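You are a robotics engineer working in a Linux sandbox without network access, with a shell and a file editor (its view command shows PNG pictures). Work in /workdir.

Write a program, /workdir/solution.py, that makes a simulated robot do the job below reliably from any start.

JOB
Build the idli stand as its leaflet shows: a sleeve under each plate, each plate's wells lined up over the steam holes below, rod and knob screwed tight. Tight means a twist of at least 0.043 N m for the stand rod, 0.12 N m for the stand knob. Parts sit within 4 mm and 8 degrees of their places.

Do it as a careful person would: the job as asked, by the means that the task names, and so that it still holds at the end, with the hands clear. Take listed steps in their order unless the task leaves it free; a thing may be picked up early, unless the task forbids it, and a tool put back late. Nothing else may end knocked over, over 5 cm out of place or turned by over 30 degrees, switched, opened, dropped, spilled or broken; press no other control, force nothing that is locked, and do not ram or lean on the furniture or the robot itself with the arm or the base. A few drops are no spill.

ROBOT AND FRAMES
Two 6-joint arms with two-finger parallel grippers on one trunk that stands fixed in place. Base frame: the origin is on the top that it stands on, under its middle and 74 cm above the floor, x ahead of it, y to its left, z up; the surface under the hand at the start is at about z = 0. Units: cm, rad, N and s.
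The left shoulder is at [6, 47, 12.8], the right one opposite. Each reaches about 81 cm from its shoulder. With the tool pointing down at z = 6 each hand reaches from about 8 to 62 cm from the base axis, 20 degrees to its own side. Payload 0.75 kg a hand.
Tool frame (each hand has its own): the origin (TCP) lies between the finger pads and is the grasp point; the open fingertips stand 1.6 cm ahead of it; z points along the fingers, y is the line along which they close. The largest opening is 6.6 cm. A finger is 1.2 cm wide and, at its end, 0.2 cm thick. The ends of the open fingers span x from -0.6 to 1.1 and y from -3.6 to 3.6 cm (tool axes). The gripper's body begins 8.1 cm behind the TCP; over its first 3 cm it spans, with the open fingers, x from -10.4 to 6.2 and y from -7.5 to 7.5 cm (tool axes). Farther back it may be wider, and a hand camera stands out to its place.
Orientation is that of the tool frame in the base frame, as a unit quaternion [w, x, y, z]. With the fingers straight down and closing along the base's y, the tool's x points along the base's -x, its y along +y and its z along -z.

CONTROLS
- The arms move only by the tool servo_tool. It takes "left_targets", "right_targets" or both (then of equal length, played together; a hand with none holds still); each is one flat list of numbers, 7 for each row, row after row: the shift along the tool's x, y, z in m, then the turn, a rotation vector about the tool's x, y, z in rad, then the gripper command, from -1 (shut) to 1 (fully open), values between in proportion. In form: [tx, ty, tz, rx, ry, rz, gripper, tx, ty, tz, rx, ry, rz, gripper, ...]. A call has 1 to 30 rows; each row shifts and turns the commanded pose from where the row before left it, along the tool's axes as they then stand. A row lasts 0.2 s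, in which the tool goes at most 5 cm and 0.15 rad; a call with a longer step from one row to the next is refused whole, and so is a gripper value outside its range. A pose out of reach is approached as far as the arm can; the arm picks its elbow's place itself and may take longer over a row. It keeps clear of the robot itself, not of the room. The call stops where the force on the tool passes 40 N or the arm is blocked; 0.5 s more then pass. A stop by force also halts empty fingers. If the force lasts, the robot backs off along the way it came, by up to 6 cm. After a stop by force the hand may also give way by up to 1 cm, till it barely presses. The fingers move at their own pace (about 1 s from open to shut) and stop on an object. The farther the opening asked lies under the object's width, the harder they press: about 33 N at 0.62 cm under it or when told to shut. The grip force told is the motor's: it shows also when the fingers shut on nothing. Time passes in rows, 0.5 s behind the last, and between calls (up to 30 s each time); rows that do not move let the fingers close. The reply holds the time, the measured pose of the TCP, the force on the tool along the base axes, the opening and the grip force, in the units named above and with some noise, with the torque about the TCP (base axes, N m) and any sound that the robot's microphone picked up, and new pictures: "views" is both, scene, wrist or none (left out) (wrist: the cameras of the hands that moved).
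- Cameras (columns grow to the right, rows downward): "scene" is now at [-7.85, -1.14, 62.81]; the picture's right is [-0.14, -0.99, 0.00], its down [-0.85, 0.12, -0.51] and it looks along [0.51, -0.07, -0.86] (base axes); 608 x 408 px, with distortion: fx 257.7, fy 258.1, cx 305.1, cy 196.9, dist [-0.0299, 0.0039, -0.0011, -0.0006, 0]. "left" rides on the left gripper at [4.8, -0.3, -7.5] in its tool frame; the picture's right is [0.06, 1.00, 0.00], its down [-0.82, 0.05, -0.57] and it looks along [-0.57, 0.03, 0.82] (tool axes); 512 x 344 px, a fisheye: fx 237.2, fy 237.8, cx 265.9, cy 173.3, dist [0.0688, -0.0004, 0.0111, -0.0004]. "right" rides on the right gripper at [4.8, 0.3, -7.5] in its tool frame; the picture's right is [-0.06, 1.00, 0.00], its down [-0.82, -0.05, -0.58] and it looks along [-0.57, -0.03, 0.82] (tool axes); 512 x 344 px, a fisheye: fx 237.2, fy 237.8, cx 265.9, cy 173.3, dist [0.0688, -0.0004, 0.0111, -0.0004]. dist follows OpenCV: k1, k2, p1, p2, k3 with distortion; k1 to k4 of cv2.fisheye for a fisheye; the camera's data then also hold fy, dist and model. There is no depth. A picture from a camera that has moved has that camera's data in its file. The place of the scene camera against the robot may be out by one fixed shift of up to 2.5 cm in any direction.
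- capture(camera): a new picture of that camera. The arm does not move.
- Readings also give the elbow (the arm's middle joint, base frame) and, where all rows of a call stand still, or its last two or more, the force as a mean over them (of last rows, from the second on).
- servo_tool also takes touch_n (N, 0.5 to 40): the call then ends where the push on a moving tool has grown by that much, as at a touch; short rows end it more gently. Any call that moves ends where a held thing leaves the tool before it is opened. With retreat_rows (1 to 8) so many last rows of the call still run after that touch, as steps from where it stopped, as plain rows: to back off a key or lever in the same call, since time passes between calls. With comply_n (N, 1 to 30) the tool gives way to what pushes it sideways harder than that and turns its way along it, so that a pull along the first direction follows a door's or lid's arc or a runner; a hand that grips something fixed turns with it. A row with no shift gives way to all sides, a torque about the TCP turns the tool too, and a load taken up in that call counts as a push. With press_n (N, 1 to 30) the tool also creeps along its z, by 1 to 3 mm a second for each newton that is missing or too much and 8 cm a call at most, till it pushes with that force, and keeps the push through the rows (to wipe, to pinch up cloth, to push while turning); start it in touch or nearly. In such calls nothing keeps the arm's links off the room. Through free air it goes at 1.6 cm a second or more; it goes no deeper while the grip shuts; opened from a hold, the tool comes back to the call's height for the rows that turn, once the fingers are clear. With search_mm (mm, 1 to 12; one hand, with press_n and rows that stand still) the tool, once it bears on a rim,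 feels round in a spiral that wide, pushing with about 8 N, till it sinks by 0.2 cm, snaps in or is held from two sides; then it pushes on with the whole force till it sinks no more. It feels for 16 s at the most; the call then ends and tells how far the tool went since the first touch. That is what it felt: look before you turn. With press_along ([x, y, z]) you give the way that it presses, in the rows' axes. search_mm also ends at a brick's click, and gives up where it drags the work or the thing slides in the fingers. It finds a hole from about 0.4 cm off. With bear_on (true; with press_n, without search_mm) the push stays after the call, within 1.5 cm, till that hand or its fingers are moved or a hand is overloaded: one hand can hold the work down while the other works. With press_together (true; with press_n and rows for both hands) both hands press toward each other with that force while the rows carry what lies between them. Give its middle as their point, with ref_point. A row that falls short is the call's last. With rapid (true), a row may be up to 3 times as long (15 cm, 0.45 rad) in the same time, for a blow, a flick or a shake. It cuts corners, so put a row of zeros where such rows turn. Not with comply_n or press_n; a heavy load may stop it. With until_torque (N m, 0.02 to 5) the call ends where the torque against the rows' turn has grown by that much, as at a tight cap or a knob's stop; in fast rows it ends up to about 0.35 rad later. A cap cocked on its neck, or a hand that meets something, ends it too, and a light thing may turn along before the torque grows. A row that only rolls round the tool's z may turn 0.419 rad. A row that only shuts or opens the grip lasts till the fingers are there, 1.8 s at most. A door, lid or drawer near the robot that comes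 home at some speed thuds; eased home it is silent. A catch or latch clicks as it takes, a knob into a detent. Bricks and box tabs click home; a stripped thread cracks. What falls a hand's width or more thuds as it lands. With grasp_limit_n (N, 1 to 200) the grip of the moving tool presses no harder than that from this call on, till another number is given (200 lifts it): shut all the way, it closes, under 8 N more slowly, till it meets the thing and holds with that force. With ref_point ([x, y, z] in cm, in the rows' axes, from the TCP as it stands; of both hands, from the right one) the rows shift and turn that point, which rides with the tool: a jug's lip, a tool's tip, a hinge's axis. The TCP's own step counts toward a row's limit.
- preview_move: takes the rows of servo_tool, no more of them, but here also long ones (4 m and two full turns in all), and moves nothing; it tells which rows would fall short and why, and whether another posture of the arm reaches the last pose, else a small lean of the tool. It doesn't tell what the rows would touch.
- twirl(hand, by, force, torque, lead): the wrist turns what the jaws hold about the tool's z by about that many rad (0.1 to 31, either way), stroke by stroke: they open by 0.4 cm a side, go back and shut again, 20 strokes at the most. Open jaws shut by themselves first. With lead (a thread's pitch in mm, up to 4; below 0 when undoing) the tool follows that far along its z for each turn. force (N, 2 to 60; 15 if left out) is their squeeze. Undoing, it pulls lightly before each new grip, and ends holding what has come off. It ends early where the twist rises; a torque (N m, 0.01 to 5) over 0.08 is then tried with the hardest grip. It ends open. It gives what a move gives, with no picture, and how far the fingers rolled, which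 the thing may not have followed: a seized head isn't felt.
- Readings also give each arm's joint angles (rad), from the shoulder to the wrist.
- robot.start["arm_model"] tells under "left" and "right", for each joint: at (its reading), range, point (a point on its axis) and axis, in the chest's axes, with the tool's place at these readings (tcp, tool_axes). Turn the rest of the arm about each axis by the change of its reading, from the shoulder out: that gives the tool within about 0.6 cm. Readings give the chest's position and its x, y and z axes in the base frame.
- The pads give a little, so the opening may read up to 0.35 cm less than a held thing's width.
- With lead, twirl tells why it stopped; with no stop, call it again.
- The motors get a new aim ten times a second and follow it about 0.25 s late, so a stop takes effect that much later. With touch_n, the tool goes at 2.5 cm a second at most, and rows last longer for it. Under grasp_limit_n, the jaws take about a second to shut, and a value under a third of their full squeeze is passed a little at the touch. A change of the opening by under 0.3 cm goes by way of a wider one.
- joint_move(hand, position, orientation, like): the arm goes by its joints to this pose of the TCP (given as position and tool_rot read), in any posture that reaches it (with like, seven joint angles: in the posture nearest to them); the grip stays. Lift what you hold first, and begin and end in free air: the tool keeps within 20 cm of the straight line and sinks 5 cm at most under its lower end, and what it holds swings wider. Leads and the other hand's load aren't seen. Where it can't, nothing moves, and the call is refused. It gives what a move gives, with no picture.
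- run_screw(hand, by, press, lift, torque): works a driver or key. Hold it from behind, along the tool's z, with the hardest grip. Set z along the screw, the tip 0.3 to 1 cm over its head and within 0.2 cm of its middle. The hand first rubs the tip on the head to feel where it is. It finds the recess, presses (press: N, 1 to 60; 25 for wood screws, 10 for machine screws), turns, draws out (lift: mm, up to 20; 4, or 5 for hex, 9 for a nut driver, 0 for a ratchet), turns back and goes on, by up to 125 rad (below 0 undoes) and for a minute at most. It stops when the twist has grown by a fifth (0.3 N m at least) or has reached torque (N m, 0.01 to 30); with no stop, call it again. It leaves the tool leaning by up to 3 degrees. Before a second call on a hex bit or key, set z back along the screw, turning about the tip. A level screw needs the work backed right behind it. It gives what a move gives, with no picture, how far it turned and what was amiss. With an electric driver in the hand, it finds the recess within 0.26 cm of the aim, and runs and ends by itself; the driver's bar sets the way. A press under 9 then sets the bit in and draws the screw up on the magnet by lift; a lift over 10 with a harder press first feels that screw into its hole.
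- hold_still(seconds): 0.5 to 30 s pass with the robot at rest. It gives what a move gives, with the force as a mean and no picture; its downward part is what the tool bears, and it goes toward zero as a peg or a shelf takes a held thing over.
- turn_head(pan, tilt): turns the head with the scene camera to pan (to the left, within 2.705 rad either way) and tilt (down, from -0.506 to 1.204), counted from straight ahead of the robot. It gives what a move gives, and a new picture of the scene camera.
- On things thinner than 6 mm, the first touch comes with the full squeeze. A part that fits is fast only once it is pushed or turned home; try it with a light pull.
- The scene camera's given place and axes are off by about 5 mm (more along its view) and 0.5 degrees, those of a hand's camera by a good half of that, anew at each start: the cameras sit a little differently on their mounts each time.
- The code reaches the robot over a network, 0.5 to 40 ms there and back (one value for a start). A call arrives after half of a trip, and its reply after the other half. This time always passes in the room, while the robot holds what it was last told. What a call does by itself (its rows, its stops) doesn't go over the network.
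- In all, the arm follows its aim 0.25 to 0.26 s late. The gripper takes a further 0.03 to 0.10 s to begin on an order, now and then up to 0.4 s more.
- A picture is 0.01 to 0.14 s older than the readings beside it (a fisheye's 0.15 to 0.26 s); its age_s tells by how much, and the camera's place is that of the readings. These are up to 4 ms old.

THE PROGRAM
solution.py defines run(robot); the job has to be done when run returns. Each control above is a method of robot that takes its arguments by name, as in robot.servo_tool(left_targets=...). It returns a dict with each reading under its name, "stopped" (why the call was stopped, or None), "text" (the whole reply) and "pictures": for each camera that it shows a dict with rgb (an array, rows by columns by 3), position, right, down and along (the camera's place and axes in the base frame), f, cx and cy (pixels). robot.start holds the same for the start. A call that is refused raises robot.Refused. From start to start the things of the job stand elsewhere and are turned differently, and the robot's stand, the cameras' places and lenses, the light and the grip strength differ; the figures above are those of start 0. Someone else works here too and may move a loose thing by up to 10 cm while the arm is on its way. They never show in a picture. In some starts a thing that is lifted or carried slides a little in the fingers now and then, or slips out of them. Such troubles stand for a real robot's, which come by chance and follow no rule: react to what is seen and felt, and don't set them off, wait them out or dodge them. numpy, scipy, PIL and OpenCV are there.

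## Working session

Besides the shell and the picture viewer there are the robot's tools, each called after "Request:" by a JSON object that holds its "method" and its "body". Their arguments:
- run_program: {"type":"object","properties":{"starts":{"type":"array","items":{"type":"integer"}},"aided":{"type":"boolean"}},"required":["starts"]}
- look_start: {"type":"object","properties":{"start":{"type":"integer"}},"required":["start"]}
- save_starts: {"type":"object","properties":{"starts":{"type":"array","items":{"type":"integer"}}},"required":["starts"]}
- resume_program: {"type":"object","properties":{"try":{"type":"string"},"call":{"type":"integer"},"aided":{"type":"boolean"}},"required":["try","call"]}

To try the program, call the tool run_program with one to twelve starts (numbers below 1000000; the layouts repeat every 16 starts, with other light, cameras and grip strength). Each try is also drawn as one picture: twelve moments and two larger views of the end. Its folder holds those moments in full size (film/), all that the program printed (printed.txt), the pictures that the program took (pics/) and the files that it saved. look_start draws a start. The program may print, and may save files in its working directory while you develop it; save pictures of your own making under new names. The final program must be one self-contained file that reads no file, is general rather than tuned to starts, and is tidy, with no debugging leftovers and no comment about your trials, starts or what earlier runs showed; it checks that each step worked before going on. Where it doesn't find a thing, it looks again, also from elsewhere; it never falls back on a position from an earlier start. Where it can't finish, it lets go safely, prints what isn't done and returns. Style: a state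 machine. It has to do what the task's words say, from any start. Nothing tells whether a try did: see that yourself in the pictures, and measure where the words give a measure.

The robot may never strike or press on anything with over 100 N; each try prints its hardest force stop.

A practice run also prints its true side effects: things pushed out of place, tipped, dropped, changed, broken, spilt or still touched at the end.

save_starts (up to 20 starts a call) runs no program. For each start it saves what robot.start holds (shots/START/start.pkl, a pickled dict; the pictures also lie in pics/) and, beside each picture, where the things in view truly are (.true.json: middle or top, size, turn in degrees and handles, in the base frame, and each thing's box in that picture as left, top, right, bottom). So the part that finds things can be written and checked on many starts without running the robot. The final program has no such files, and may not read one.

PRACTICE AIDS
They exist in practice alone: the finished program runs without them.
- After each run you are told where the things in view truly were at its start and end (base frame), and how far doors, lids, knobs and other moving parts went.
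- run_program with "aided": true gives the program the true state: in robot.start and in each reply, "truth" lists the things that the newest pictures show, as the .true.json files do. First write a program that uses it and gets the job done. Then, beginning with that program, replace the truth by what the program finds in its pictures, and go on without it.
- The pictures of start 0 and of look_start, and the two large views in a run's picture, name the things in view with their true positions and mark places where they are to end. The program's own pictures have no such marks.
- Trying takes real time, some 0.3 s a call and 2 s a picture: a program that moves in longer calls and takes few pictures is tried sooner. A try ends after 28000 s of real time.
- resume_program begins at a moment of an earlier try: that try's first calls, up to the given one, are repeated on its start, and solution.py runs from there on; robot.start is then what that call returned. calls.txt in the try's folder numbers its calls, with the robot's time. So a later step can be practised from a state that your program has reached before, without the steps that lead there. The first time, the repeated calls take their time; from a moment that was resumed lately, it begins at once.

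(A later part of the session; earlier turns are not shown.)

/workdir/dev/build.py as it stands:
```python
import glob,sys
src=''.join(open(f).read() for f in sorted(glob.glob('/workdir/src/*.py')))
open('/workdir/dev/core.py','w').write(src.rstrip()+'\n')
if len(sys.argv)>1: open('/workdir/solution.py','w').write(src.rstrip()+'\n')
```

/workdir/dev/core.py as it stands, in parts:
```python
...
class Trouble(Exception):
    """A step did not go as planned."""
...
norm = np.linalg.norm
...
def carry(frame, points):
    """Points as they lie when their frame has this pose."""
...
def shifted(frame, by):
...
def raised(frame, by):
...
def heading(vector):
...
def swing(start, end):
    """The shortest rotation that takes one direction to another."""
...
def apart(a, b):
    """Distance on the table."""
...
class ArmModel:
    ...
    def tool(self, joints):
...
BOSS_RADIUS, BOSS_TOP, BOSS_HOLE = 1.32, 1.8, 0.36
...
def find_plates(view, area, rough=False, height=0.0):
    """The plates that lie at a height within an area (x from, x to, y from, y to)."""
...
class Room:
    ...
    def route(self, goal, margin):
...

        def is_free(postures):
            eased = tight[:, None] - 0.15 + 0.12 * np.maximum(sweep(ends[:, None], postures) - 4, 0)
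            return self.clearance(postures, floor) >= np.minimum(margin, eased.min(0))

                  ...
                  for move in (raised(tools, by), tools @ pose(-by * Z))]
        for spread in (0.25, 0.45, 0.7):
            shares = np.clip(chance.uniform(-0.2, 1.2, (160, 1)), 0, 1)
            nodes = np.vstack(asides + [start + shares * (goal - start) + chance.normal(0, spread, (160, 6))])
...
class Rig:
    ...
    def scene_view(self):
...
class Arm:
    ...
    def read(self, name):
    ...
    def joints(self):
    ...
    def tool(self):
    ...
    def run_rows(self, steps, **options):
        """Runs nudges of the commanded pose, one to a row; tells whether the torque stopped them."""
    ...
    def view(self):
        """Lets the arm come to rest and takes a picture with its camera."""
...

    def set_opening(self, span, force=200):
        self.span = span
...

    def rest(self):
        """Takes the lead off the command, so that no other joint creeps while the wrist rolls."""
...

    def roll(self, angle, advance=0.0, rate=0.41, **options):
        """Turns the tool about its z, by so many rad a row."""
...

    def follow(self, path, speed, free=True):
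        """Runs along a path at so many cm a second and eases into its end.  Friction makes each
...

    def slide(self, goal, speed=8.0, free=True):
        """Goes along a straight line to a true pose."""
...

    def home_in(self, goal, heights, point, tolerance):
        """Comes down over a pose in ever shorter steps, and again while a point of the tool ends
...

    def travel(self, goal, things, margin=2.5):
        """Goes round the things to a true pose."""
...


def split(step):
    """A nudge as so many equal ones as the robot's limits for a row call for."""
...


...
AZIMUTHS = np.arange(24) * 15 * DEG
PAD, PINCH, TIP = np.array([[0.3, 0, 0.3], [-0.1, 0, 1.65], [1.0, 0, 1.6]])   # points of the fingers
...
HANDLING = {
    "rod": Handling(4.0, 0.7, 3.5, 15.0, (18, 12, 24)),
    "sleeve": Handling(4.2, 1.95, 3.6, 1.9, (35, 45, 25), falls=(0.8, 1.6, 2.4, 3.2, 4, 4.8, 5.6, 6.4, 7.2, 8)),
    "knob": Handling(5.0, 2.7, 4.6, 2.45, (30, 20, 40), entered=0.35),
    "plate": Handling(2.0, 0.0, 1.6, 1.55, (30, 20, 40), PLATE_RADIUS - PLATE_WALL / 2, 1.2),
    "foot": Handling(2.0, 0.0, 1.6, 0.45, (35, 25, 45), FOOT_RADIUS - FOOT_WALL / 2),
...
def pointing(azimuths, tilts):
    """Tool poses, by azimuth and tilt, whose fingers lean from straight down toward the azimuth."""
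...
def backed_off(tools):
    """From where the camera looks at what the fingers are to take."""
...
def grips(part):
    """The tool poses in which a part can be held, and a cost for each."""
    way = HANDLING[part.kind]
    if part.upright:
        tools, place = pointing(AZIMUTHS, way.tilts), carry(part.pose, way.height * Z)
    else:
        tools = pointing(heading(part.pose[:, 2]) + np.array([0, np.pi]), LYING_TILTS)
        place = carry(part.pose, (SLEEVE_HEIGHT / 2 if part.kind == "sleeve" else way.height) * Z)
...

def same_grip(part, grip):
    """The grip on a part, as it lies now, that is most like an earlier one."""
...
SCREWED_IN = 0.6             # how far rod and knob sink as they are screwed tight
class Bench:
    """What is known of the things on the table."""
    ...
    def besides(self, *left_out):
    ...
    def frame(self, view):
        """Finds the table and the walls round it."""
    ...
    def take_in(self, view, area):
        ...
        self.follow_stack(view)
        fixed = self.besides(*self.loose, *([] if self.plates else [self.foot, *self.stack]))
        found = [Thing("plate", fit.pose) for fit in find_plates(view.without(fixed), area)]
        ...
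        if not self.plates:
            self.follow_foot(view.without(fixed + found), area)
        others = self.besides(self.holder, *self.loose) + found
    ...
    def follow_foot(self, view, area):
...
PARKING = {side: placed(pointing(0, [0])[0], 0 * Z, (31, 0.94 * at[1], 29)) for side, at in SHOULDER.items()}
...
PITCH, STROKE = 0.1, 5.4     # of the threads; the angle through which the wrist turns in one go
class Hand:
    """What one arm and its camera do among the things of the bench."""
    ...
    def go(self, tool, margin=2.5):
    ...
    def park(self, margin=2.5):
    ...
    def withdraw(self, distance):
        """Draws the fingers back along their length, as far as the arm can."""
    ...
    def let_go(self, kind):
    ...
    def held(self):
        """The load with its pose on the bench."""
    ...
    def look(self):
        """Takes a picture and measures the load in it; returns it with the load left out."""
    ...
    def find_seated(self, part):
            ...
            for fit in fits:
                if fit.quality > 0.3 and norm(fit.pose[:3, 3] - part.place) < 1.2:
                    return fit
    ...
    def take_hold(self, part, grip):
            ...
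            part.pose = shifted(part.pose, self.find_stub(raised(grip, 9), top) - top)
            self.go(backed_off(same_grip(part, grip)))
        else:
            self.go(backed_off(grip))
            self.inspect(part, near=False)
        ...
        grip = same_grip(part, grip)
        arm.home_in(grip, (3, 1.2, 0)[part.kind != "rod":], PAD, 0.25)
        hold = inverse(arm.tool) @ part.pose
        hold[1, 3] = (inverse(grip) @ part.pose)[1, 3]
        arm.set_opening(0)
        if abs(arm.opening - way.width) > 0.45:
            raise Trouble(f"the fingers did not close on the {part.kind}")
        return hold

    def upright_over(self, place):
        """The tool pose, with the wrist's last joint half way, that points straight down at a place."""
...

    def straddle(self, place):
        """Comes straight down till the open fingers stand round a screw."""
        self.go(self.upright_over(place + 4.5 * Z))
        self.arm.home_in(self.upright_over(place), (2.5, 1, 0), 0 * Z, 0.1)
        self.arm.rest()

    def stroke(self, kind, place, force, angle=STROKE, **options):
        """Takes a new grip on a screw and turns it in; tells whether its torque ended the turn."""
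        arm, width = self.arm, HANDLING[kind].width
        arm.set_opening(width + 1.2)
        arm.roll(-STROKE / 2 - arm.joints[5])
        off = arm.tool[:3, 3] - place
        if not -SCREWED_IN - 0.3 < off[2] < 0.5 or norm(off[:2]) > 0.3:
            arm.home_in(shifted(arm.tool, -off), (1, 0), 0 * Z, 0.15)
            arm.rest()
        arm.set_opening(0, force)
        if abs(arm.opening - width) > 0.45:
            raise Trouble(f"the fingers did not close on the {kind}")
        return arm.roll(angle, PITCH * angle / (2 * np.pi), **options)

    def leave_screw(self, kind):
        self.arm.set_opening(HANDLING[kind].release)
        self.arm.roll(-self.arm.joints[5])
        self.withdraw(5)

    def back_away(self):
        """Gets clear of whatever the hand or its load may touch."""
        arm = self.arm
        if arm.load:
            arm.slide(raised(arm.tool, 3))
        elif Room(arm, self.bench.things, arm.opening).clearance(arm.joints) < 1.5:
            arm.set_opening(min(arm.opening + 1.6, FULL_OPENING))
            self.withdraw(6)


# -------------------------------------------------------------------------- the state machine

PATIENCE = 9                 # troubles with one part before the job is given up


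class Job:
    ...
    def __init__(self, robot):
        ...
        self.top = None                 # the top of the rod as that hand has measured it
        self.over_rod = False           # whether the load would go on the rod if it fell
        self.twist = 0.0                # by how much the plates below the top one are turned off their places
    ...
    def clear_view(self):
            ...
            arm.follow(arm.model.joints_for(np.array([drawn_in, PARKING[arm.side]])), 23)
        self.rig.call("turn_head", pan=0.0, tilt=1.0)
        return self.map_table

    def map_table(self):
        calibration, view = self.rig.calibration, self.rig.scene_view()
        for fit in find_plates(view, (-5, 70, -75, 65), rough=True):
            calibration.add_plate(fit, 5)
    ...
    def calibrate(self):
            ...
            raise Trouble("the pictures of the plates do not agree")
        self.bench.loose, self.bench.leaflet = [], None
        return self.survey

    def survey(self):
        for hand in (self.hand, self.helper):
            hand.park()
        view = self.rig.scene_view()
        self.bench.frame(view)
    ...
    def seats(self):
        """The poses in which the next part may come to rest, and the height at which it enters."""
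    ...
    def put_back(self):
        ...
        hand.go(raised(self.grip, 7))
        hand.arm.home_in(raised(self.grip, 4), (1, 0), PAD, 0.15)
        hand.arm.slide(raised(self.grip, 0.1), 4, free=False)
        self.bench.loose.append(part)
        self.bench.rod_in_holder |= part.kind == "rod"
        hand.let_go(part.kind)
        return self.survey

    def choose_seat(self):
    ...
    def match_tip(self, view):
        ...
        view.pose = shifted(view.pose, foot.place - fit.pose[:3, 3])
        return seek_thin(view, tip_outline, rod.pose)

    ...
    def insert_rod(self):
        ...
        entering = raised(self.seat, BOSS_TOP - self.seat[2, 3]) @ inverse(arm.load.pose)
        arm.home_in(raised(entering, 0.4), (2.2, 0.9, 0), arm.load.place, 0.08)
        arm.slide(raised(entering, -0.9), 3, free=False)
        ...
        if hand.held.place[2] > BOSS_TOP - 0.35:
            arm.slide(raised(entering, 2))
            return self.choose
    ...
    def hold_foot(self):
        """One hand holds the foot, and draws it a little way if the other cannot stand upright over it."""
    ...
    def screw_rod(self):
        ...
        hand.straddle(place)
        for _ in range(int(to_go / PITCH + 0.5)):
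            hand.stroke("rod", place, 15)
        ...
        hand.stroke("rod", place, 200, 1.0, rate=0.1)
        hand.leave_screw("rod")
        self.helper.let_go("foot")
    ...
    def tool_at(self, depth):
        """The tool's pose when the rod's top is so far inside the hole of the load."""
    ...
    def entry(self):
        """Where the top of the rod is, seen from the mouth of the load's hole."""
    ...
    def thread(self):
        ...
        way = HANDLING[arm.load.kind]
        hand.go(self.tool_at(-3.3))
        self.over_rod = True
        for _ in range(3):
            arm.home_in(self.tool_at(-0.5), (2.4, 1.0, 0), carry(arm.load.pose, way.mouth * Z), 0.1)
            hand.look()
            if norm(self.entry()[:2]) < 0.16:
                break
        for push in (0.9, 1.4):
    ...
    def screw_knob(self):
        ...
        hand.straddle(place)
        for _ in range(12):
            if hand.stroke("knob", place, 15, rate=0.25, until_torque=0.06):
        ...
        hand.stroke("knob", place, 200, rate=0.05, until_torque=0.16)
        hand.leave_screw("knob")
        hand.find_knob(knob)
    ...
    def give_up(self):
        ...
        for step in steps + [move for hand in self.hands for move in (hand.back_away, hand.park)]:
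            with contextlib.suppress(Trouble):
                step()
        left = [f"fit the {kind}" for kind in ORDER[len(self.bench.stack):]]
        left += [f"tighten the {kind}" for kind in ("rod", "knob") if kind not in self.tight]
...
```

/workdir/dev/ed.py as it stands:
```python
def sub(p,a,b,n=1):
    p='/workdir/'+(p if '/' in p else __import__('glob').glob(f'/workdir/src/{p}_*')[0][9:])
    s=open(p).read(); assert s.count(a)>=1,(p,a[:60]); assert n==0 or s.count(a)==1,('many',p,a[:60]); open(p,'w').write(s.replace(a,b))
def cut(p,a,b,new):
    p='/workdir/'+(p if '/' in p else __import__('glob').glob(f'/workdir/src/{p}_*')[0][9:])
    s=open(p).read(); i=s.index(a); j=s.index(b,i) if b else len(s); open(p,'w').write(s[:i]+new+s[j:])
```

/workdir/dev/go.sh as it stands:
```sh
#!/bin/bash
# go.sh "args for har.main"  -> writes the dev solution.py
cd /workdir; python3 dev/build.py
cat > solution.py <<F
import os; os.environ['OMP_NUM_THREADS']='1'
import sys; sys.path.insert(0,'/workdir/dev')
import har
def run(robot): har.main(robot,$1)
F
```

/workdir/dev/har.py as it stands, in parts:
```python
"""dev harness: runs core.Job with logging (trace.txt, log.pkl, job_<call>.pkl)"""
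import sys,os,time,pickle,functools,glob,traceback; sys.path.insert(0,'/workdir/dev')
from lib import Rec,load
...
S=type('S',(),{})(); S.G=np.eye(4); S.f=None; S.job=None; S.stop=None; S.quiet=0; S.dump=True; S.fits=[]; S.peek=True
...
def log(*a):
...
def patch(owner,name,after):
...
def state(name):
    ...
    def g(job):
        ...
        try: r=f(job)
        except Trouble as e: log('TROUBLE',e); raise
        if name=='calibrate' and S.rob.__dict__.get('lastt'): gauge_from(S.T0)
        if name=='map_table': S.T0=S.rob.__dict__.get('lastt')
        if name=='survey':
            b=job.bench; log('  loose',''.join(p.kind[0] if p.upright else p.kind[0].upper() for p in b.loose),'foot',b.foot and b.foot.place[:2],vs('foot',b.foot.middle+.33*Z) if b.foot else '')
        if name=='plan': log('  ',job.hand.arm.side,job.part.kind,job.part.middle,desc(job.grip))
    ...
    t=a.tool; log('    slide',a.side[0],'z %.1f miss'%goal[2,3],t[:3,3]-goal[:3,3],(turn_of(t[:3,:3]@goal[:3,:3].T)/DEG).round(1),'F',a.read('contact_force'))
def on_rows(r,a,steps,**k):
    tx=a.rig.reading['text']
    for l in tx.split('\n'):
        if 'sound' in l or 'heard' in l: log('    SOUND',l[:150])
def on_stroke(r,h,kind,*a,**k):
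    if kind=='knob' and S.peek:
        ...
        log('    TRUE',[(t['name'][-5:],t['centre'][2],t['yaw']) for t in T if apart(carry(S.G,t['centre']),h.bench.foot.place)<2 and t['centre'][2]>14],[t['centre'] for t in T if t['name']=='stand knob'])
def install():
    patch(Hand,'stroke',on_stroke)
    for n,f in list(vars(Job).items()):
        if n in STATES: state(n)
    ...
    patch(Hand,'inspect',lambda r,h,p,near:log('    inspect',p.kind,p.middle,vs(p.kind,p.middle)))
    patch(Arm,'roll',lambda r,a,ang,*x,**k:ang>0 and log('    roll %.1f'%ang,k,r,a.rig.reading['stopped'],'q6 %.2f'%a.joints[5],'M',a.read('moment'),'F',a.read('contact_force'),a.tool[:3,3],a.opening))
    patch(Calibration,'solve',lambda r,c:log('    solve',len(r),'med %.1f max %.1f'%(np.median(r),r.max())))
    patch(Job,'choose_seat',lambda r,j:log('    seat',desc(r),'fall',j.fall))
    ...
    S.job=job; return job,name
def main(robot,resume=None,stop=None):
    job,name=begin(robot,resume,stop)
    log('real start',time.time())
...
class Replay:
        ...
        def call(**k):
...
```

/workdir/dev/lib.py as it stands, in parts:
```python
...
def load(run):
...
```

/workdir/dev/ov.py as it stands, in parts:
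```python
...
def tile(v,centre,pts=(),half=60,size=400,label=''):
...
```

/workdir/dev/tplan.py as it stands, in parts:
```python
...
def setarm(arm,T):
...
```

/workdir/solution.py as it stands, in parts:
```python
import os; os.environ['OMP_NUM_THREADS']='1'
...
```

```bash
cd /workdir && python3 - <<'E'
import sys; sys.path.insert(0,'/workdir/dev')
from ed import *
sub('65','''    if part.upright:
        tools, place = pointing(AZIMUTHS, way.tilts), carry(part.pose, way.height * Z)
''','''    if part.upright:
        azimuths = AZIMUTHS[1::2] + heading(part.pose[:, 0]) if part.kind == "plate" else AZIMUTHS
        tools, place = pointing(azimuths, way.tilts), carry(part.pose, way.height * Z)
''')
sub('65','''    """The tool poses in which a part can be held, and a cost for each."""''','''    """The tool poses in which a part can be held, and a cost for each.  The rim of a plate has
    twelve flats, and pinched in the middle of one it does not swing."""''')
cut('60','    def set_opening','    def rest','''    def set_opening(self, span, force=200, then=np.zeros((0, 6))):
        self.span = span
        self.run_rows(np.vstack([np.zeros(6), then]), grasp_limit_n=force)

''')
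cut('60','    def roll(self','    def follow','')
sub('60','def split(step):','''def rolling(angle, advance=0.0, rate=0.41):
    """Nudges that turn the tool about its z, by so many rad a row."""
    count = int(abs(angle) / rate) + 1
    return np.tile(np.r_[0, 0, angle, 0, 0, advance] / count, (count, 1))


def split(step):''')
cut('60','    def home_in','    def travel','''    def home_in(self, goal, point, tolerance, heights=(1.1, 0)):
        """Comes down over a pose in short steps, and again while a point of the tool ends beside its place."""
        for _ in range(4):
            for height in heights:
                self.slide(raised(goal, height), 6)
            if apart(carry(self.tool, point), carry(goal, point)) < tolerance:
                return
            heights, tolerance = (2.3, 1.0, 0), 1.25 * tolerance

''')
sub('55','''        def is_free(postures):
''','''        def is_free(postures):
''')
sub('55','''        for spread in (0.25, 0.45, 0.7):
''','''        for spread, margin in ((0.25, margin), (0.45, margin), (0.7, margin), (0.4, margin / 2)):
''')
sub('75','arm.home_in(grip, (3, 1.2, 0)[part.kind != "rod":], PAD, 0.25)','arm.home_in(grip, PAD, 0.25)')
sub('75','''            self.go(backed_off(same_grip(part, grip)))
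''','''            self.go(backed_off(same_grip(part, grip)))
            arm.slide(raised(same_grip(part, grip), 2.5), 10)
''')
cut('75','    def straddle','    def back_away','''    def straddle(self, place):
        """Comes straight down till the open fingers stand round a screw."""
        self.go(self.upright_over(place + 4 * Z))
        self.arm.home_in(self.upright_over(place), 0 * Z, 0.1, (2.3, 1, 0))
        self.arm.rest()

    def wind_back(self, kind, place):
        """Opens the fingers round a screw and turns the wrist back for a new stroke."""
        arm = self.arm
        arm.set_opening(HANDLING[kind].width + 1.2, then=rolling(-STROKE / 2 - arm.joints[5]))
        off = arm.tool[:3, 3] - place
        if not -SCREWED_IN - 0.4 < off[2] < 0.5 or norm(off[:2]) > 0.3:
            arm.home_in(shifted(arm.tool, -off), 0 * Z, 0.15)
            arm.rest()

    def shut_on(self, kind, force=200, then=np.zeros((0, 6))):
        self.arm.set_opening(0, force, then)
        if abs(self.arm.opening - HANDLING[kind].width) > 0.45:
            raise Trouble(f"the fingers did not close on the {kind}")

    def run_in(self, kind, place, depth, force):
        """Turns a screw in by so much, with a grip so light that it slips if the screw seats."""
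        advance = PITCH * STROKE / (2 * np.pi)
        for _ in range(round(depth / advance)):
            self.wind_back(kind, place)
            self.shut_on(kind, force, rolling(STROKE, advance))

    def tighten(self, kind, place, torque, rate):
        """Turns a screw with the hardest grip till it resists with this torque."""
        for _ in range(4):
            self.wind_back(kind, place)
            self.shut_on(kind)
            if self.arm.run_rows(rolling(STROKE - 1, rate=rate), until_torque=torque):
                return
        raise Trouble(f"the {kind} does not get tight")

    def leave_screw(self, kind):
        self.arm.set_opening(HANDLING[kind].release, then=rolling(-self.arm.joints[5]))
        self.withdraw(5)

''')
sub('75','''        arm.set_opening(0)
        if abs(arm.opening - way.width) > 0.45:
            raise Trouble(f"the fingers did not close on the {part.kind}")
        return hold''','''        self.shut_on(part.kind)
        return hold''')
sub('75','if fit.quality > 0.3 and norm(fit.pose[:3, 3] - part.place) < 1.2:','if fit.quality > 0.33 and norm(fit.pose[:3, 3] - part.place) < (1.2 if part.kind == "plate" else 0.7):')
sub('80','''        self.rig.call("turn_head", pan=0.0, tilt=1.0)
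        return self.map_table

    def map_table(self):
''','''        return self.map_table

    def map_table(self):
        self.rig.call("turn_head", pan=0.0, tilt=1.0)
''')
sub('80','''        calibration, view = self.rig.calibration, self.rig.scene_view()
''','''        calibration, view = self.rig.calibration, self.rig.scene_view()
''')
sub('80','''        self.bench.loose, self.bench.leaflet = [], None
        return self.survey

    def survey(self):
        for hand in (self.hand, self.helper):
            hand.park()
''','''        self.bench.loose, self.bench.leaflet, self.calibrated = [], None, True
        return self.survey

    def survey(self):
        for hand in (self.hand, self.helper):
            hand.park()
        if not self.calibrated:
            return self.map_table
''')
sub('80','''        self.over_rod = False           # whether''','''        self.calibrated = False
        self.over_rod = False           # whether''')
sub('80','''        hand.arm.home_in(raised(self.grip, 4), (1, 0), PAD, 0.15)
''','''        hand.arm.home_in(raised(self.grip, 4), PAD, 0.15)
''')
sub('80','''        hand.let_go(part.kind)
        return self.survey
''','''        hand.let_go(part.kind)
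        raise Trouble(f"the {part.kind} did not go on and was put back")
''')
sub('80','return seek_thin(view, tip_outline, rod.pose)','return seek_thin(view, tip_outline, rod.pose, rise=0.9)')
cut('80','        arm.home_in(raised(entering, 0.4)','            arm.slide(raised(entering, 2))','''        arm.home_in(raised(entering, 0.4), arm.load.place, 0.08, (2.2, 0.9, 0))
        arm.slide(raised(entering, -0.9), 3, free=False)
        if hand.held.place[2] > BOSS_TOP - 0.42:
''')
cut('80','        for _ in range(int(to_go','        hand.leave_screw("rod")','''        hand.run_in("rod", place, min(to_go, SCREWED_IN), 15)
        hand.tighten("rod", place, 0.06, 0.15)
        hand.arm.run_rows(rolling(0.9, rate=0.1))
''')
sub('80','''        hand.go(self.tool_at(-3.3))
        self.over_rod = True
        for _ in range(3):
            arm.home_in(self.tool_at(-0.5), (2.4, 1.0, 0), carry(arm.load.pose, way.mouth * Z), 0.1)
            hand.look()
            if norm(self.entry()[:2]) < 0.16:
''','''        hand.go(self.tool_at(-3))
        self.over_rod = True
        for heights in ((1.1, 0), (2.3, 1, 0), (2.3, 1, 0)):
            arm.home_in(self.tool_at(-0.5), carry(arm.load.pose, way.mouth * Z), 0.12, heights)
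            hand.look()
            if norm(self.entry()[:2]) < 0.17:
''')
cut('80','        for _ in range(12):','        hand.leave_screw("knob")','''        hand.run_in("knob", place, min(to_go, SCREWED_IN), 6)
        hand.tighten("knob", place, 0.16, 0.08)
''')
sub('80','''        if arm.load:
            self.hand.look()
''','''        with contextlib.suppress(Trouble):
            self.hand.look()
''')
# harness
cut('dev/har.py','def on_stroke','def install','''def peek(h,tag):
    h.arm.run_rows(np.zeros((4,6))); M=h.arm.read('moment'); h.arm.view(); T=S.rob.lastt
    log('    TRUE',tag,'M',M,'q6 %.3f'%h.arm.joints[5],[(t['name'][-4:],t['centre'][2],t['yaw']) for t in T if apart(carry(S.G,t['centre']),h.bench.foot.place)<2 and t['centre'][2]>14],[t['centre'] for t in T if t['name']=='stand knob'])
def knob_trials():
    wb,ls=Hand.wind_back,Hand.leave_screw
    def wind_back(h,kind,place):
        if kind=='knob': peek(h,'before wind back'); S.place=place
        wb(h,kind,place)
    def tighten(h,kind,place,torque,rate,old=Hand.tighten):
        if kind=='rod': return old(h,kind,place,torque,rate)
        for torque,opt in [(.16,{}),(.16,{}),(.16,{'press_n':10}),(.25,{}),(.25,{'press_n':15}),(.35,{'press_n':15}),(.5,{'press_n':20})]:
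            try:
                h.wind_back(kind,place); h.shut_on(kind); peek(h,'shut')
                r=h.arm.run_rows(rolling(2.3,rate=.08),until_torque=torque,**opt); peek(h,f'{torque} {opt} {r}')
                if opt: h.arm.aim=h.arm.told
            except Trouble as e: log('TROUBLE',e)
    Hand.wind_back,Hand.tighten=wind_back,tighten
''')
sub('dev/har.py',"    patch(Hand,'stroke',on_stroke)\n","")
cut('dev/har.py',"    patch(Arm,'roll'","    patch(Calibration",'')
sub('dev/har.py',"def on_rows(r,a,steps,**k):\n","def on_rows(r,a,steps,**k):\n    if steps[:,2].sum()>.5 and abs(steps[:,:2]).max()==0: log('    roll %.1f'%steps[:,2].sum(),k,str(a.rig.reading['stopped'])[:20],'q6 %.2f'%a.joints[5],'M',a.read('moment'),'F',a.read('contact_force'),a.tool[:3,3],a.opening)\n")
sub('dev/har.py',"def main(robot,resume=None,stop=None):\n","def main(robot,resume=None,stop=None,pre=None):\n    if pre: pre()\n")
E
python3 dev/build.py; grep -n "home_in\|\.roll(\|stroke(" src/*.py; cat dev/tplan.py
```

```text
src/60_arm.py:50:                    Rotation.from_quat(np.roll(self.read("tool_rot"), -1)).as_matrix())
src/60_arm.py:137:    def home_in(self, goal, point, tolerance, heights=(1.1, 0)):
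src/75_skills.py:166:        arm.home_in(grip, PAD, 0.25)
src/75_skills.py:179:        self.arm.home_in(self.upright_over(place), 0 * Z, 0.1, (2.3, 1, 0))
src/75_skills.py:188:            arm.home_in(shifted(arm.tool, -off), 0 * Z, 0.15)
src/80_job.py:182:        hand.arm.home_in(raised(self.grip, 4), PAD, 0.15)
src/80_job.py:224:        arm.home_in(raised(entering, 0.4), arm.load.place, 0.08, (2.2, 0.9, 0))
src/80_job.py:307:            arm.home_in(self.tool_at(-0.5), carry(arm.load.pose, way.mouth * Z), 0.12, heights)
"""offline: kinematic dry run of the planning on the surveyed layouts"""
import sys,time; sys.path.insert(0,'/workdir/dev')
from surv import *
import core
class FakeRobot:
    Refused=RuntimeError
    def __init__(s,r): s.start=dict(r)
def setarm(arm,T):
    q=arm.model.joints_for(T); assert np.isfinite(q).all(); t=chain(q)[2]; r=arm.rig.reading
    r[arm.side+'_position']=t[:3,3]+SHOULDER[arm.side]; r[arm.side+'_tool_rot']=np.roll(Rotation.from_matrix(t[:3,:3]).as_quat(),1); r[arm.side+'_grip_width']=arm.span
def trav(h,T,log):
    a=h.arm; t=time.time(); q=a.model.joints_for(T)
    try:
        w=Room(a,h.bench.things,a.span,a.load).route(q,2.5); log.append(f'{len(w)}'+('!%.1f'%(time.time()-t) if time.time()-t>1 else ''))
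    except Trouble: log.append('NOWAY')
    setarm(a,T)
def desc(T): 
    z=T[:3,2]; y=T[:3,1]; return f'az{heading(np.cross(y,Z))/DEG:.0f} t{np.arccos(-z[2])/DEG:.0f}'
def dry(s,verbose):
    r,v,T=survey(s); job=Job(FakeRobot(r)); b=job.bench; b.frame(v); b.survey(v)
    for h in job.hands: setarm(h.arm,PARKING[h.arm.side])
    out=[f'L{s}',str(len(b.loose))]; t0=time.time()
    for k,kind in enumerate(ORDER):
        log=[]
        try:
            if not any(p.kind==kind for p in b.loose): b.loose.append(Thing('sleeve',pose(np.array([t['centre'] for t in T if 'spacer' in t['name'] and t['centre'][2]<1.2][0])*[1,1,0])@LYING[0]))
            job.plan(); h=job.hand; a=h.arm; p=job.part; a.span=HANDLING[kind].opening
            if kind=='rod': two_sides(a,*viewpoints(a,b.things,raised(job.grip,9),carry(p.pose,ROD_LENGTH*Z)+STUB_POINTS,1.5),carry(p.pose,ROD_LENGTH*Z))
            trav(h,backed_off(job.grip),log); b.loose.remove(p); a.load=Thing(kind,inverse(job.grip)@p.pose); a.span=HANDLING[kind].width; setarm(a,raised(job.grip,7))
            E=job.choose_seat()
            if kind=='rod':
                trav(h,raised(E,4),log); setarm(a,raised(E,1.6)); boss=b.foot.place+np.array([[0,0,2.5],[0,0,6],[0,0,0]])
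                tl,c=vantages(job.helper.arm,b.things,boss,17,(38,48,25),3); log.append(f'obs{np.isfinite(c).sum()}')
            else:
                V=two_sides(a,*viewpoints(a,b.things,raised(E,3.5),b.rod_top+STUB_POINTS,1.5),b.rod_top)
                for x in V: trav(h,x,log)
                log.append(str([np.r_[x[:3,3]-raised(E,3.5)[:3,3],turn_of(x[:3,:3]@E[:3,:3].T)[2]/DEG].round().astype(int).tolist() for x in V]).replace(' ','')); trav(h,raised(E,3.3),log)
            setarm(a,raised(job.seat,job.fall)@inverse(a.load.pose)@pose(-6*Z)); a.load=None; a.span=6.6
            b.stack.append(Thing(kind,job.seat.copy()))
            if kind=='rod': b.stack[0].pose[2,3]=.6
            else:
                pl=kind=='plate'; pts=job.seat[:3,3]+(np.array([PLATE_FLOOR*Z,*WELLS]) if pl else np.array([[0,0,2.4],[0,0,.5]]))
                tl,c=vantages(a,b.things,pts,*((19,(12,25,0),4) if pl else (15,(25,38,12),3))); log.append(f'chk{np.isfinite(c).sum()}')
            trav(h,PARKING[a.side],log)
            line=f'{kind[0]}{a.side[0].upper()} {desc(job.grip)}>{desc(E)} f{job.fall:.1f} '+' '.join(log)
            if verbose or 'NOWAY' in line or '!' in line or 'chk0' in line: print('  ',k,line)
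            out.append(f'{kind[0]}{a.side[0].upper()}'+(f'{job.fall:.0f}' if job.fall>1 else ''))
        except Trouble as e:
            print('  ',k,kind,'TROUBLE',e,log); break
    print(' '.join(out),'%.0fs'%(time.time()-t0),flush=True)
for s in sys.argv[2:]: dry(int(s),sys.argv[1]=='v')
```

```bash
cd /workdir && sed -i 's/two_sides(/sides(/g; s/for x in V: trav/for x in V[:2]: trav/' dev/tplan.py && sed -i 's/min(to_go, SCREWED_IN), 6)/min(to_go, SCREWED_IN), 8)/' src/80_job.py && python3 dev/build.py && export OMP_NUM_THREADS=1 && (python3 dev/tplan.py q 0 1 2 3 4 5 6 7 > /tmp/a.txt 2>&1 & python3 dev/tplan.py q 8 9 10 11 12 13 14 15 > /tmp/b.txt 2>&1; wait); cut -c1-200 /tmp/a.txt /tmp/b.txt
```

```text
L0 14 rL sR8 pL sR5 pR sR2 pL sL pL sL pR sR pR kR 6s
L1 13 rR sR8 pL sL3 pR sR2 pL sR pR sL pR sR pL kR 6s
L2 14 rL sR pL sR5 pR sL2 pL sL pL sR pR sR pR kR 6s
L3 14 rR sR8 pR sR5 pL sL2 pR sR pL sR pR sR pL kR 9s
L4 14 rL sL8 pL sL5 pR sR2 pL sR pL sR pR sR pR kR 7s
L5 14 rR sR8 pL sR5 pR sR2 pL sR pL sL pR sR pR kR 7s
L6 14 rR sR8 pL sR5 pR sL2 pL sL pR sR pL sL pR kR 7s
L7 14 rL sR8 pL sL5 pR sL2 pL sR pL sL pR sL pR kR 7s
L8 14 rR sR8 pL sR5 pR sR2 pL sL pL sR pR sR pR kR 7s
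Traceback (most recent call last):
  File "/workdir/dev/tplan.py", line 51, in <module>
    for s in sys.argv[2:]: dry(int(s),sys.argv[1]=='v')
                           ~~~^^^^^^^^^^^^^^^^^^^^^^^^^
  File "/workdir/dev/tplan.py", line 26, in dry
    if not any(p.kind==kind for p in b.loose): b.loose.append(Thing('sleeve',pose(np.array([t['centre'] for t in T if 'spacer' in t['name'] and t['centre'][2]<1.2][0])*[1,1,0])@LYING[0]))
                                                                                           ~~~~~~~~~~~~~~~~~~~~~~~~~~~~~~~~~~~~~~~~~~~~~~~~~~~~~~~~~~~~~~~~~~~~~~~~^^^
IndexError: list index out of range
```

```bash
cd /workdir && export OMP_NUM_THREADS=1 && cat dev/surv.py && python3 - <<'E'
import sys; sys.path.insert(0,'/workdir/dev')
from surv import *
for s in range(16):
    r,v,T=survey(s); b=Bench(); b.frame(v); b.survey(v)
    print(s,''.join(sorted(p.kind[0] if p.upright else p.kind[0].upper() for p in b.loose)),b.holder is not None,b.leaflet is not None,b.foot is not None,end=' | ')
E
```

```text
import sys,pickle,json,glob; sys.path.insert(0,'/workdir/dev')
from lib import load
from ex import *
def survey(s,fix=True):
    L=load(f'/workdir/runs/{25 if s<12 else 26:03d}_start{s}'); r=L[-1][2]; v=View(r['pictures']['scene']); T=t0(s)
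    for t in r['truth']:
        if not any(norm(np.subtract(t['centre'],u['centre']))<.5 for u in T): T.append(t)
    if not fix: return r,v,T
    P=find_plates(v,(-5,70,-75,65),True); pl=[t for t in T if t['name']=='idli plate']
    pr=[(p,min(pl,key=lambda t:apart(t['centre'],p.pose[:3,3]))) for p in P]
    f=lambda x:np.concatenate([(lambda c:v.pixels(carry(inverse(c),[*t['centre'][:2],1.5]))-v.pixels(carry(p.local,[0,0,1.5])))(pose(v.told[:3,3]+x[3:],turn(x[:3])@v.told[:3,:3])) for p,t in pr]+[x/([.02]*3+[3]*3)])
    x=least_squares(f,np.zeros(6)).x; v.pose=pose(v.told[:3,3]+x[3:],turn(x[:3])@v.told[:3,:3]); v.np=len(P); v.x=x; return r,v,T
if __name__=='__main__':
    ims=[]
    for s in range(16):
        r,v,T=survey(s); print(s,v.np,len(T),v.x[:3]/DEG,v.x[3:],v.told[:3,3])
        im=v.rgb[20:330,40:570].astype(np.uint8)[...,::-1].copy(); cv2.putText(im,str(s),(4,14),0,.5,(0,255,255),1); ims.append(im)
    cv2.imwrite('/workdir/pics/m.png',np.vstack([np.hstack(ims[i:i+4]) for i in range(0,16,4)]))
0 kpppppprssssss True True True | 1 kpppppprsssss True True True | 2 Skpppppprsssss True True True | 3 kpppppprssssss True True True | 4 kpppppprssssss True True True | 5 kpppppprssssss True True True | 6 kpppppprssssss True True True | 7 kpppppprssssss True True True | 8 kpppppprssssss True True True | 9 kppppprssssss True True True | 10 kpppppprssssss True True True | 11 kpppppprssssss True True True | 12 kpppppprssssss True True True | 13 kpppppprssssss True True True | 14 kpppppprssssss True True True | 15 kpppppprssssss True True True | 
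```

```bash
cd /workdir && export OMP_NUM_THREADS=1 && python3 - <<'E'
import sys; sys.path.insert(0,'/workdir/dev')
from surv import *
r,v,T=survey(9); b=Bench(); b.frame(v); b.survey(v); print(b.area,[p.place.round(1) for p in b.loose if p.kind=='plate'],[t['centre'] for t in T if t['name']=='idli plate'])
w=v.without(b.besides(*b.loose,b.foot)); im=v.rgb.astype(np.uint8)[...,::-1].copy(); im[w.free==0]//=2
cv2.imwrite('/workdir/pics/m.png',cv2.resize(im,None,fx=1.6,fy=1.6))
print([(f.pose[:2,3].round(1),round(f.quality,2),round(f.shown,2)) for f in find_plates(v,b.area)])
E
```

```text
(np.float64(-9.5), np.float64(67.5), np.float64(-77.5), np.float64(52.5)) [array([23.4,  8.9,  0.1]), array([ 28.8, -36.9,   0. ]), array([22.4, 31.8, -0. ]), array([47.8, 23. ,  0. ]), array([ 51. , -44.4,   0. ])] [[23.4, 9.0, 1.2], [28.8, -36.9, 1.2], [22.4, 31.8, 1.2], [15.6, -63.7, 1.2], [47.8, 23.0, 1.2], [51.0, -44.5, 1.2]]
[(array([23.4,  8.9]), 0.94, 1.0), (array([ 28.8, -36.9]), 0.93, 1.0), (array([22.4, 31.8]), 0.87, 1.0), (array([47.8, 23. ]), 0.9, 1.0), (array([ 51. , -44.4]), 0.9, 1.0), (array([ 15.6, -63.7]), 0.9, 1.0)]
```

View /workdir/pics/m.png

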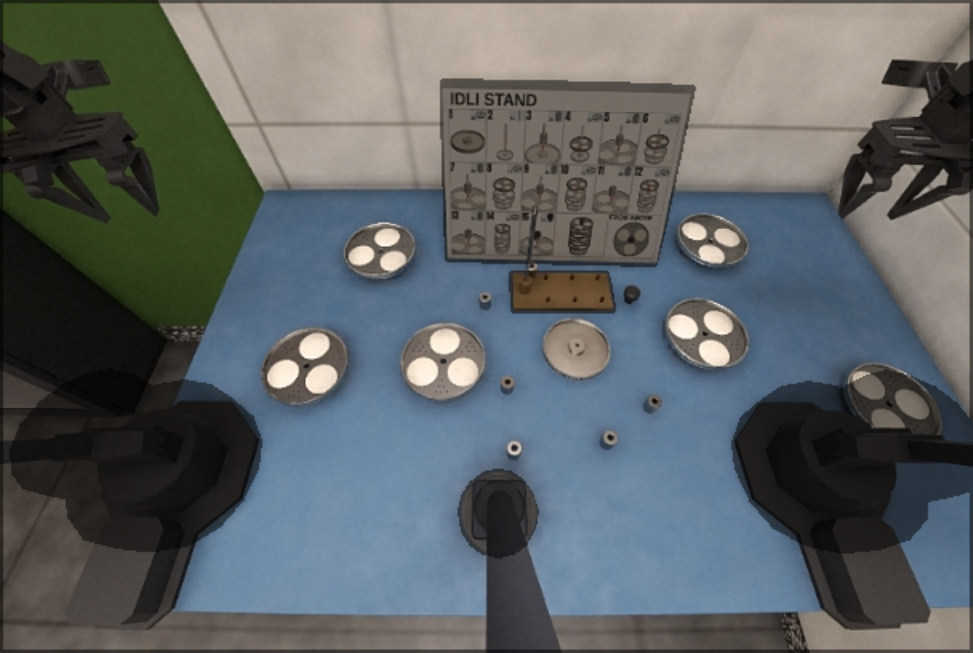

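```bash
cd /workdir && python3 - <<'E'
import sys; sys.path.insert(0,'/workdir/dev')
from ed import *
sub('70','fixed = self.besides(*self.loose, *([] if self.plates else [self.foot, *self.stack]))','fixed = self.besides(*self.fittings, *self.loose, *([] if self.plates else [self.foot, *self.stack]))')
sub('70','self.follow_foot(view.without(fixed + found), area)','self.follow_foot(view.without(self.fittings + fixed + found), area)')
sub('dev/tplan.py',"            if kind=='rod': b.stack[0].pose[2,3]=.6\n","""            if kind=='rod':
                b.stack[0].pose[2,3]=.6; setarm(a,PARKING[a.side]); f0=b.foot.place.copy()
                for x in job.hands: x.take_hold=lambda *q:None; x.arm.slide=lambda *q,**k:None
                job.hold_foot(); out.append('shift%.1f'%apart(f0,b.foot.place))
""")
E
python3 dev/build.py && export OMP_NUM_THREADS=1 && (python3 dev/tplan.py q 1 3 5 9 10 > /tmp/a.txt 2>&1 & python3 dev/tplan.py q 11 12 13 14 15 > /tmp/b.txt 2>&1; wait); cut -c1-200 /tmp/a.txt /tmp/b.txt
```

```text
L1 13 shift3.3 rR sL8 pL sR5 pR sL2 pL sR pL sL pR sR pR kR 6s
L3 14 shift2.5 rR sL8 pR sR5 pL sL2 pL sR pR sR pR sR pL kR 9s
L5 14 shift0.0 rR sR8 pL sR5 pR sR2 pL sR pL sL pR sR pR kR 6s
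L9 14 shift4.0 rR sL8 pL sL5 pR sR2 pL sR pR sL pL sR pR kR 6s
L10 14 shift0.0 rL sR8 pL sR5 pR sR2 pR sR pL sL pR sL pL kL 9s
L11 14 shift0.0 rL sL8 pR sR5 pL sR2 pR sL pL sR pR sR pL kR 7s
L12 14 shift3.3 rL sR8 pL sL5 pR sL2 pL sL pL sR pR sL pR kR 7s
L13 14 shift0.0 rR sR8 pL sR5 pR sR2 pL sL pL sR pR sL pR kR 8s
L14 14 shift2.5 rR sR8 pL sR5 pR sR2 pL sL pL sR pR sR pR kR 7s
L15 14 shift0.0 rR sR8 pL sL5 pR sL2 pR sL pL sL pL sR pR kR 6s
```

```bash
cd /workdir && python3 - <<'E'
import sys; sys.path.insert(0,'/workdir/dev')
from ed import *
sub('dev/har.py',"        except Trouble as e: log('TROUBLE',e); raise\n","        except Trouble as e: log('TROUBLE',e); raise\n        except Exception as e:\n            if not S.dump: raise\n            log('CRASH',traceback.format_exc()); raise Trouble('CRASH '+repr(e))\n")
E
dev/go.sh "pre=har.knob_trials"
```

```text
(no output)
```

Request:
{"method": "run_program", "body": {"starts": [14], "aided": true}}

```text
start 14: the program ran to its end; ended at 1042 s after 686 calls; force stops 0; side effects: none; picture: runs/032_start14/film.png
truly, at the start (base frame, cm): idli stand foot middle [18.6, -12.9, 0.9], turned 61.0 degrees; spacer sleeve middle [42.0, -16.7, 2.4], turned -23.0 degrees; idli plate middle [27.1, 5.6, 1.2], turned -88.0 degrees; spacer sleeve middle [43.3, 0.0, 1.4], turned 7.0 degrees; idli plate middle [26.3, -38.6, 1.2], turned -63.0 degrees; spacer sleeve middle [42.6, -10.3, 2.4], turned 32.0 degrees; idli plate middle [7.0, 24.9, 1.2], turned -84.0 degrees; spacer sleeve middle [30.7, -18.4, 1.4], turned 94.0 degrees; idli plate middle [22.1, -59.9, 1.2], turned -72.0 degrees; spacer sleeve middle [44.1, -26.4, 1.4], turned 146.0 degrees; idli plate middle [37.9, 28.0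, 1.2], turned -23.0 degrees; spacer sleeve middle [27.4, -25.5, 1.4], turned 66.0 degrees; idli plate middle [46.9, -49.6, 1.2], turned 80.0 degrees; stand rod middle [38.5, -5.4, 11.6], turned -90.0 degrees; stand knob middle [9.4, -32.6, 1.6], turned -119.0 degrees; sleeve holder middle [38.7, -12.5, 2.0], turned -90.0 degrees
truly, at the end (base frame, cm): idli stand foot middle [18.9, -10.1, 0.9], turned 48.0 degrees; idli plate middle [19.0, -10.1, 4.6], turned -55.0 degrees; idli plate middle [18.9, -10.1, 7.7], turned -115.0 degrees; spacer sleeve middle [18.9, -10.1, 15.6], turned 97.0 degrees; idli plate middle [19.0, -10.1, 13.9], turned 5.0 degrees; idli plate middle [18.9, -10.2, 20.1], turned 124.0 degrees; idli plate middle [19.0, -10.1, 10.8], turned -54.0 degrees; idli plate middle [19.0, -10.2, 17.0], turned -176.0 degrees; stand rod middle [18.9, -10.1, 11.2], turned -72.0 degrees; stand knob middle [18.9, -10.1, 22.2], turned 80.0 degrees; sleeve holder middle [38.7, -12.3, 2.0], turned -89.0 degrees
screw_rod: the top of the rod is not where it was
pick: the sleeve is not where it was
aim: the right arm stopped: stopped in row 14 (right hand): the held thing left the tool; the commanded pose is now the measured one
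The idli stand is built.
calls 686 real 3147 stack 14 troubles 0
```

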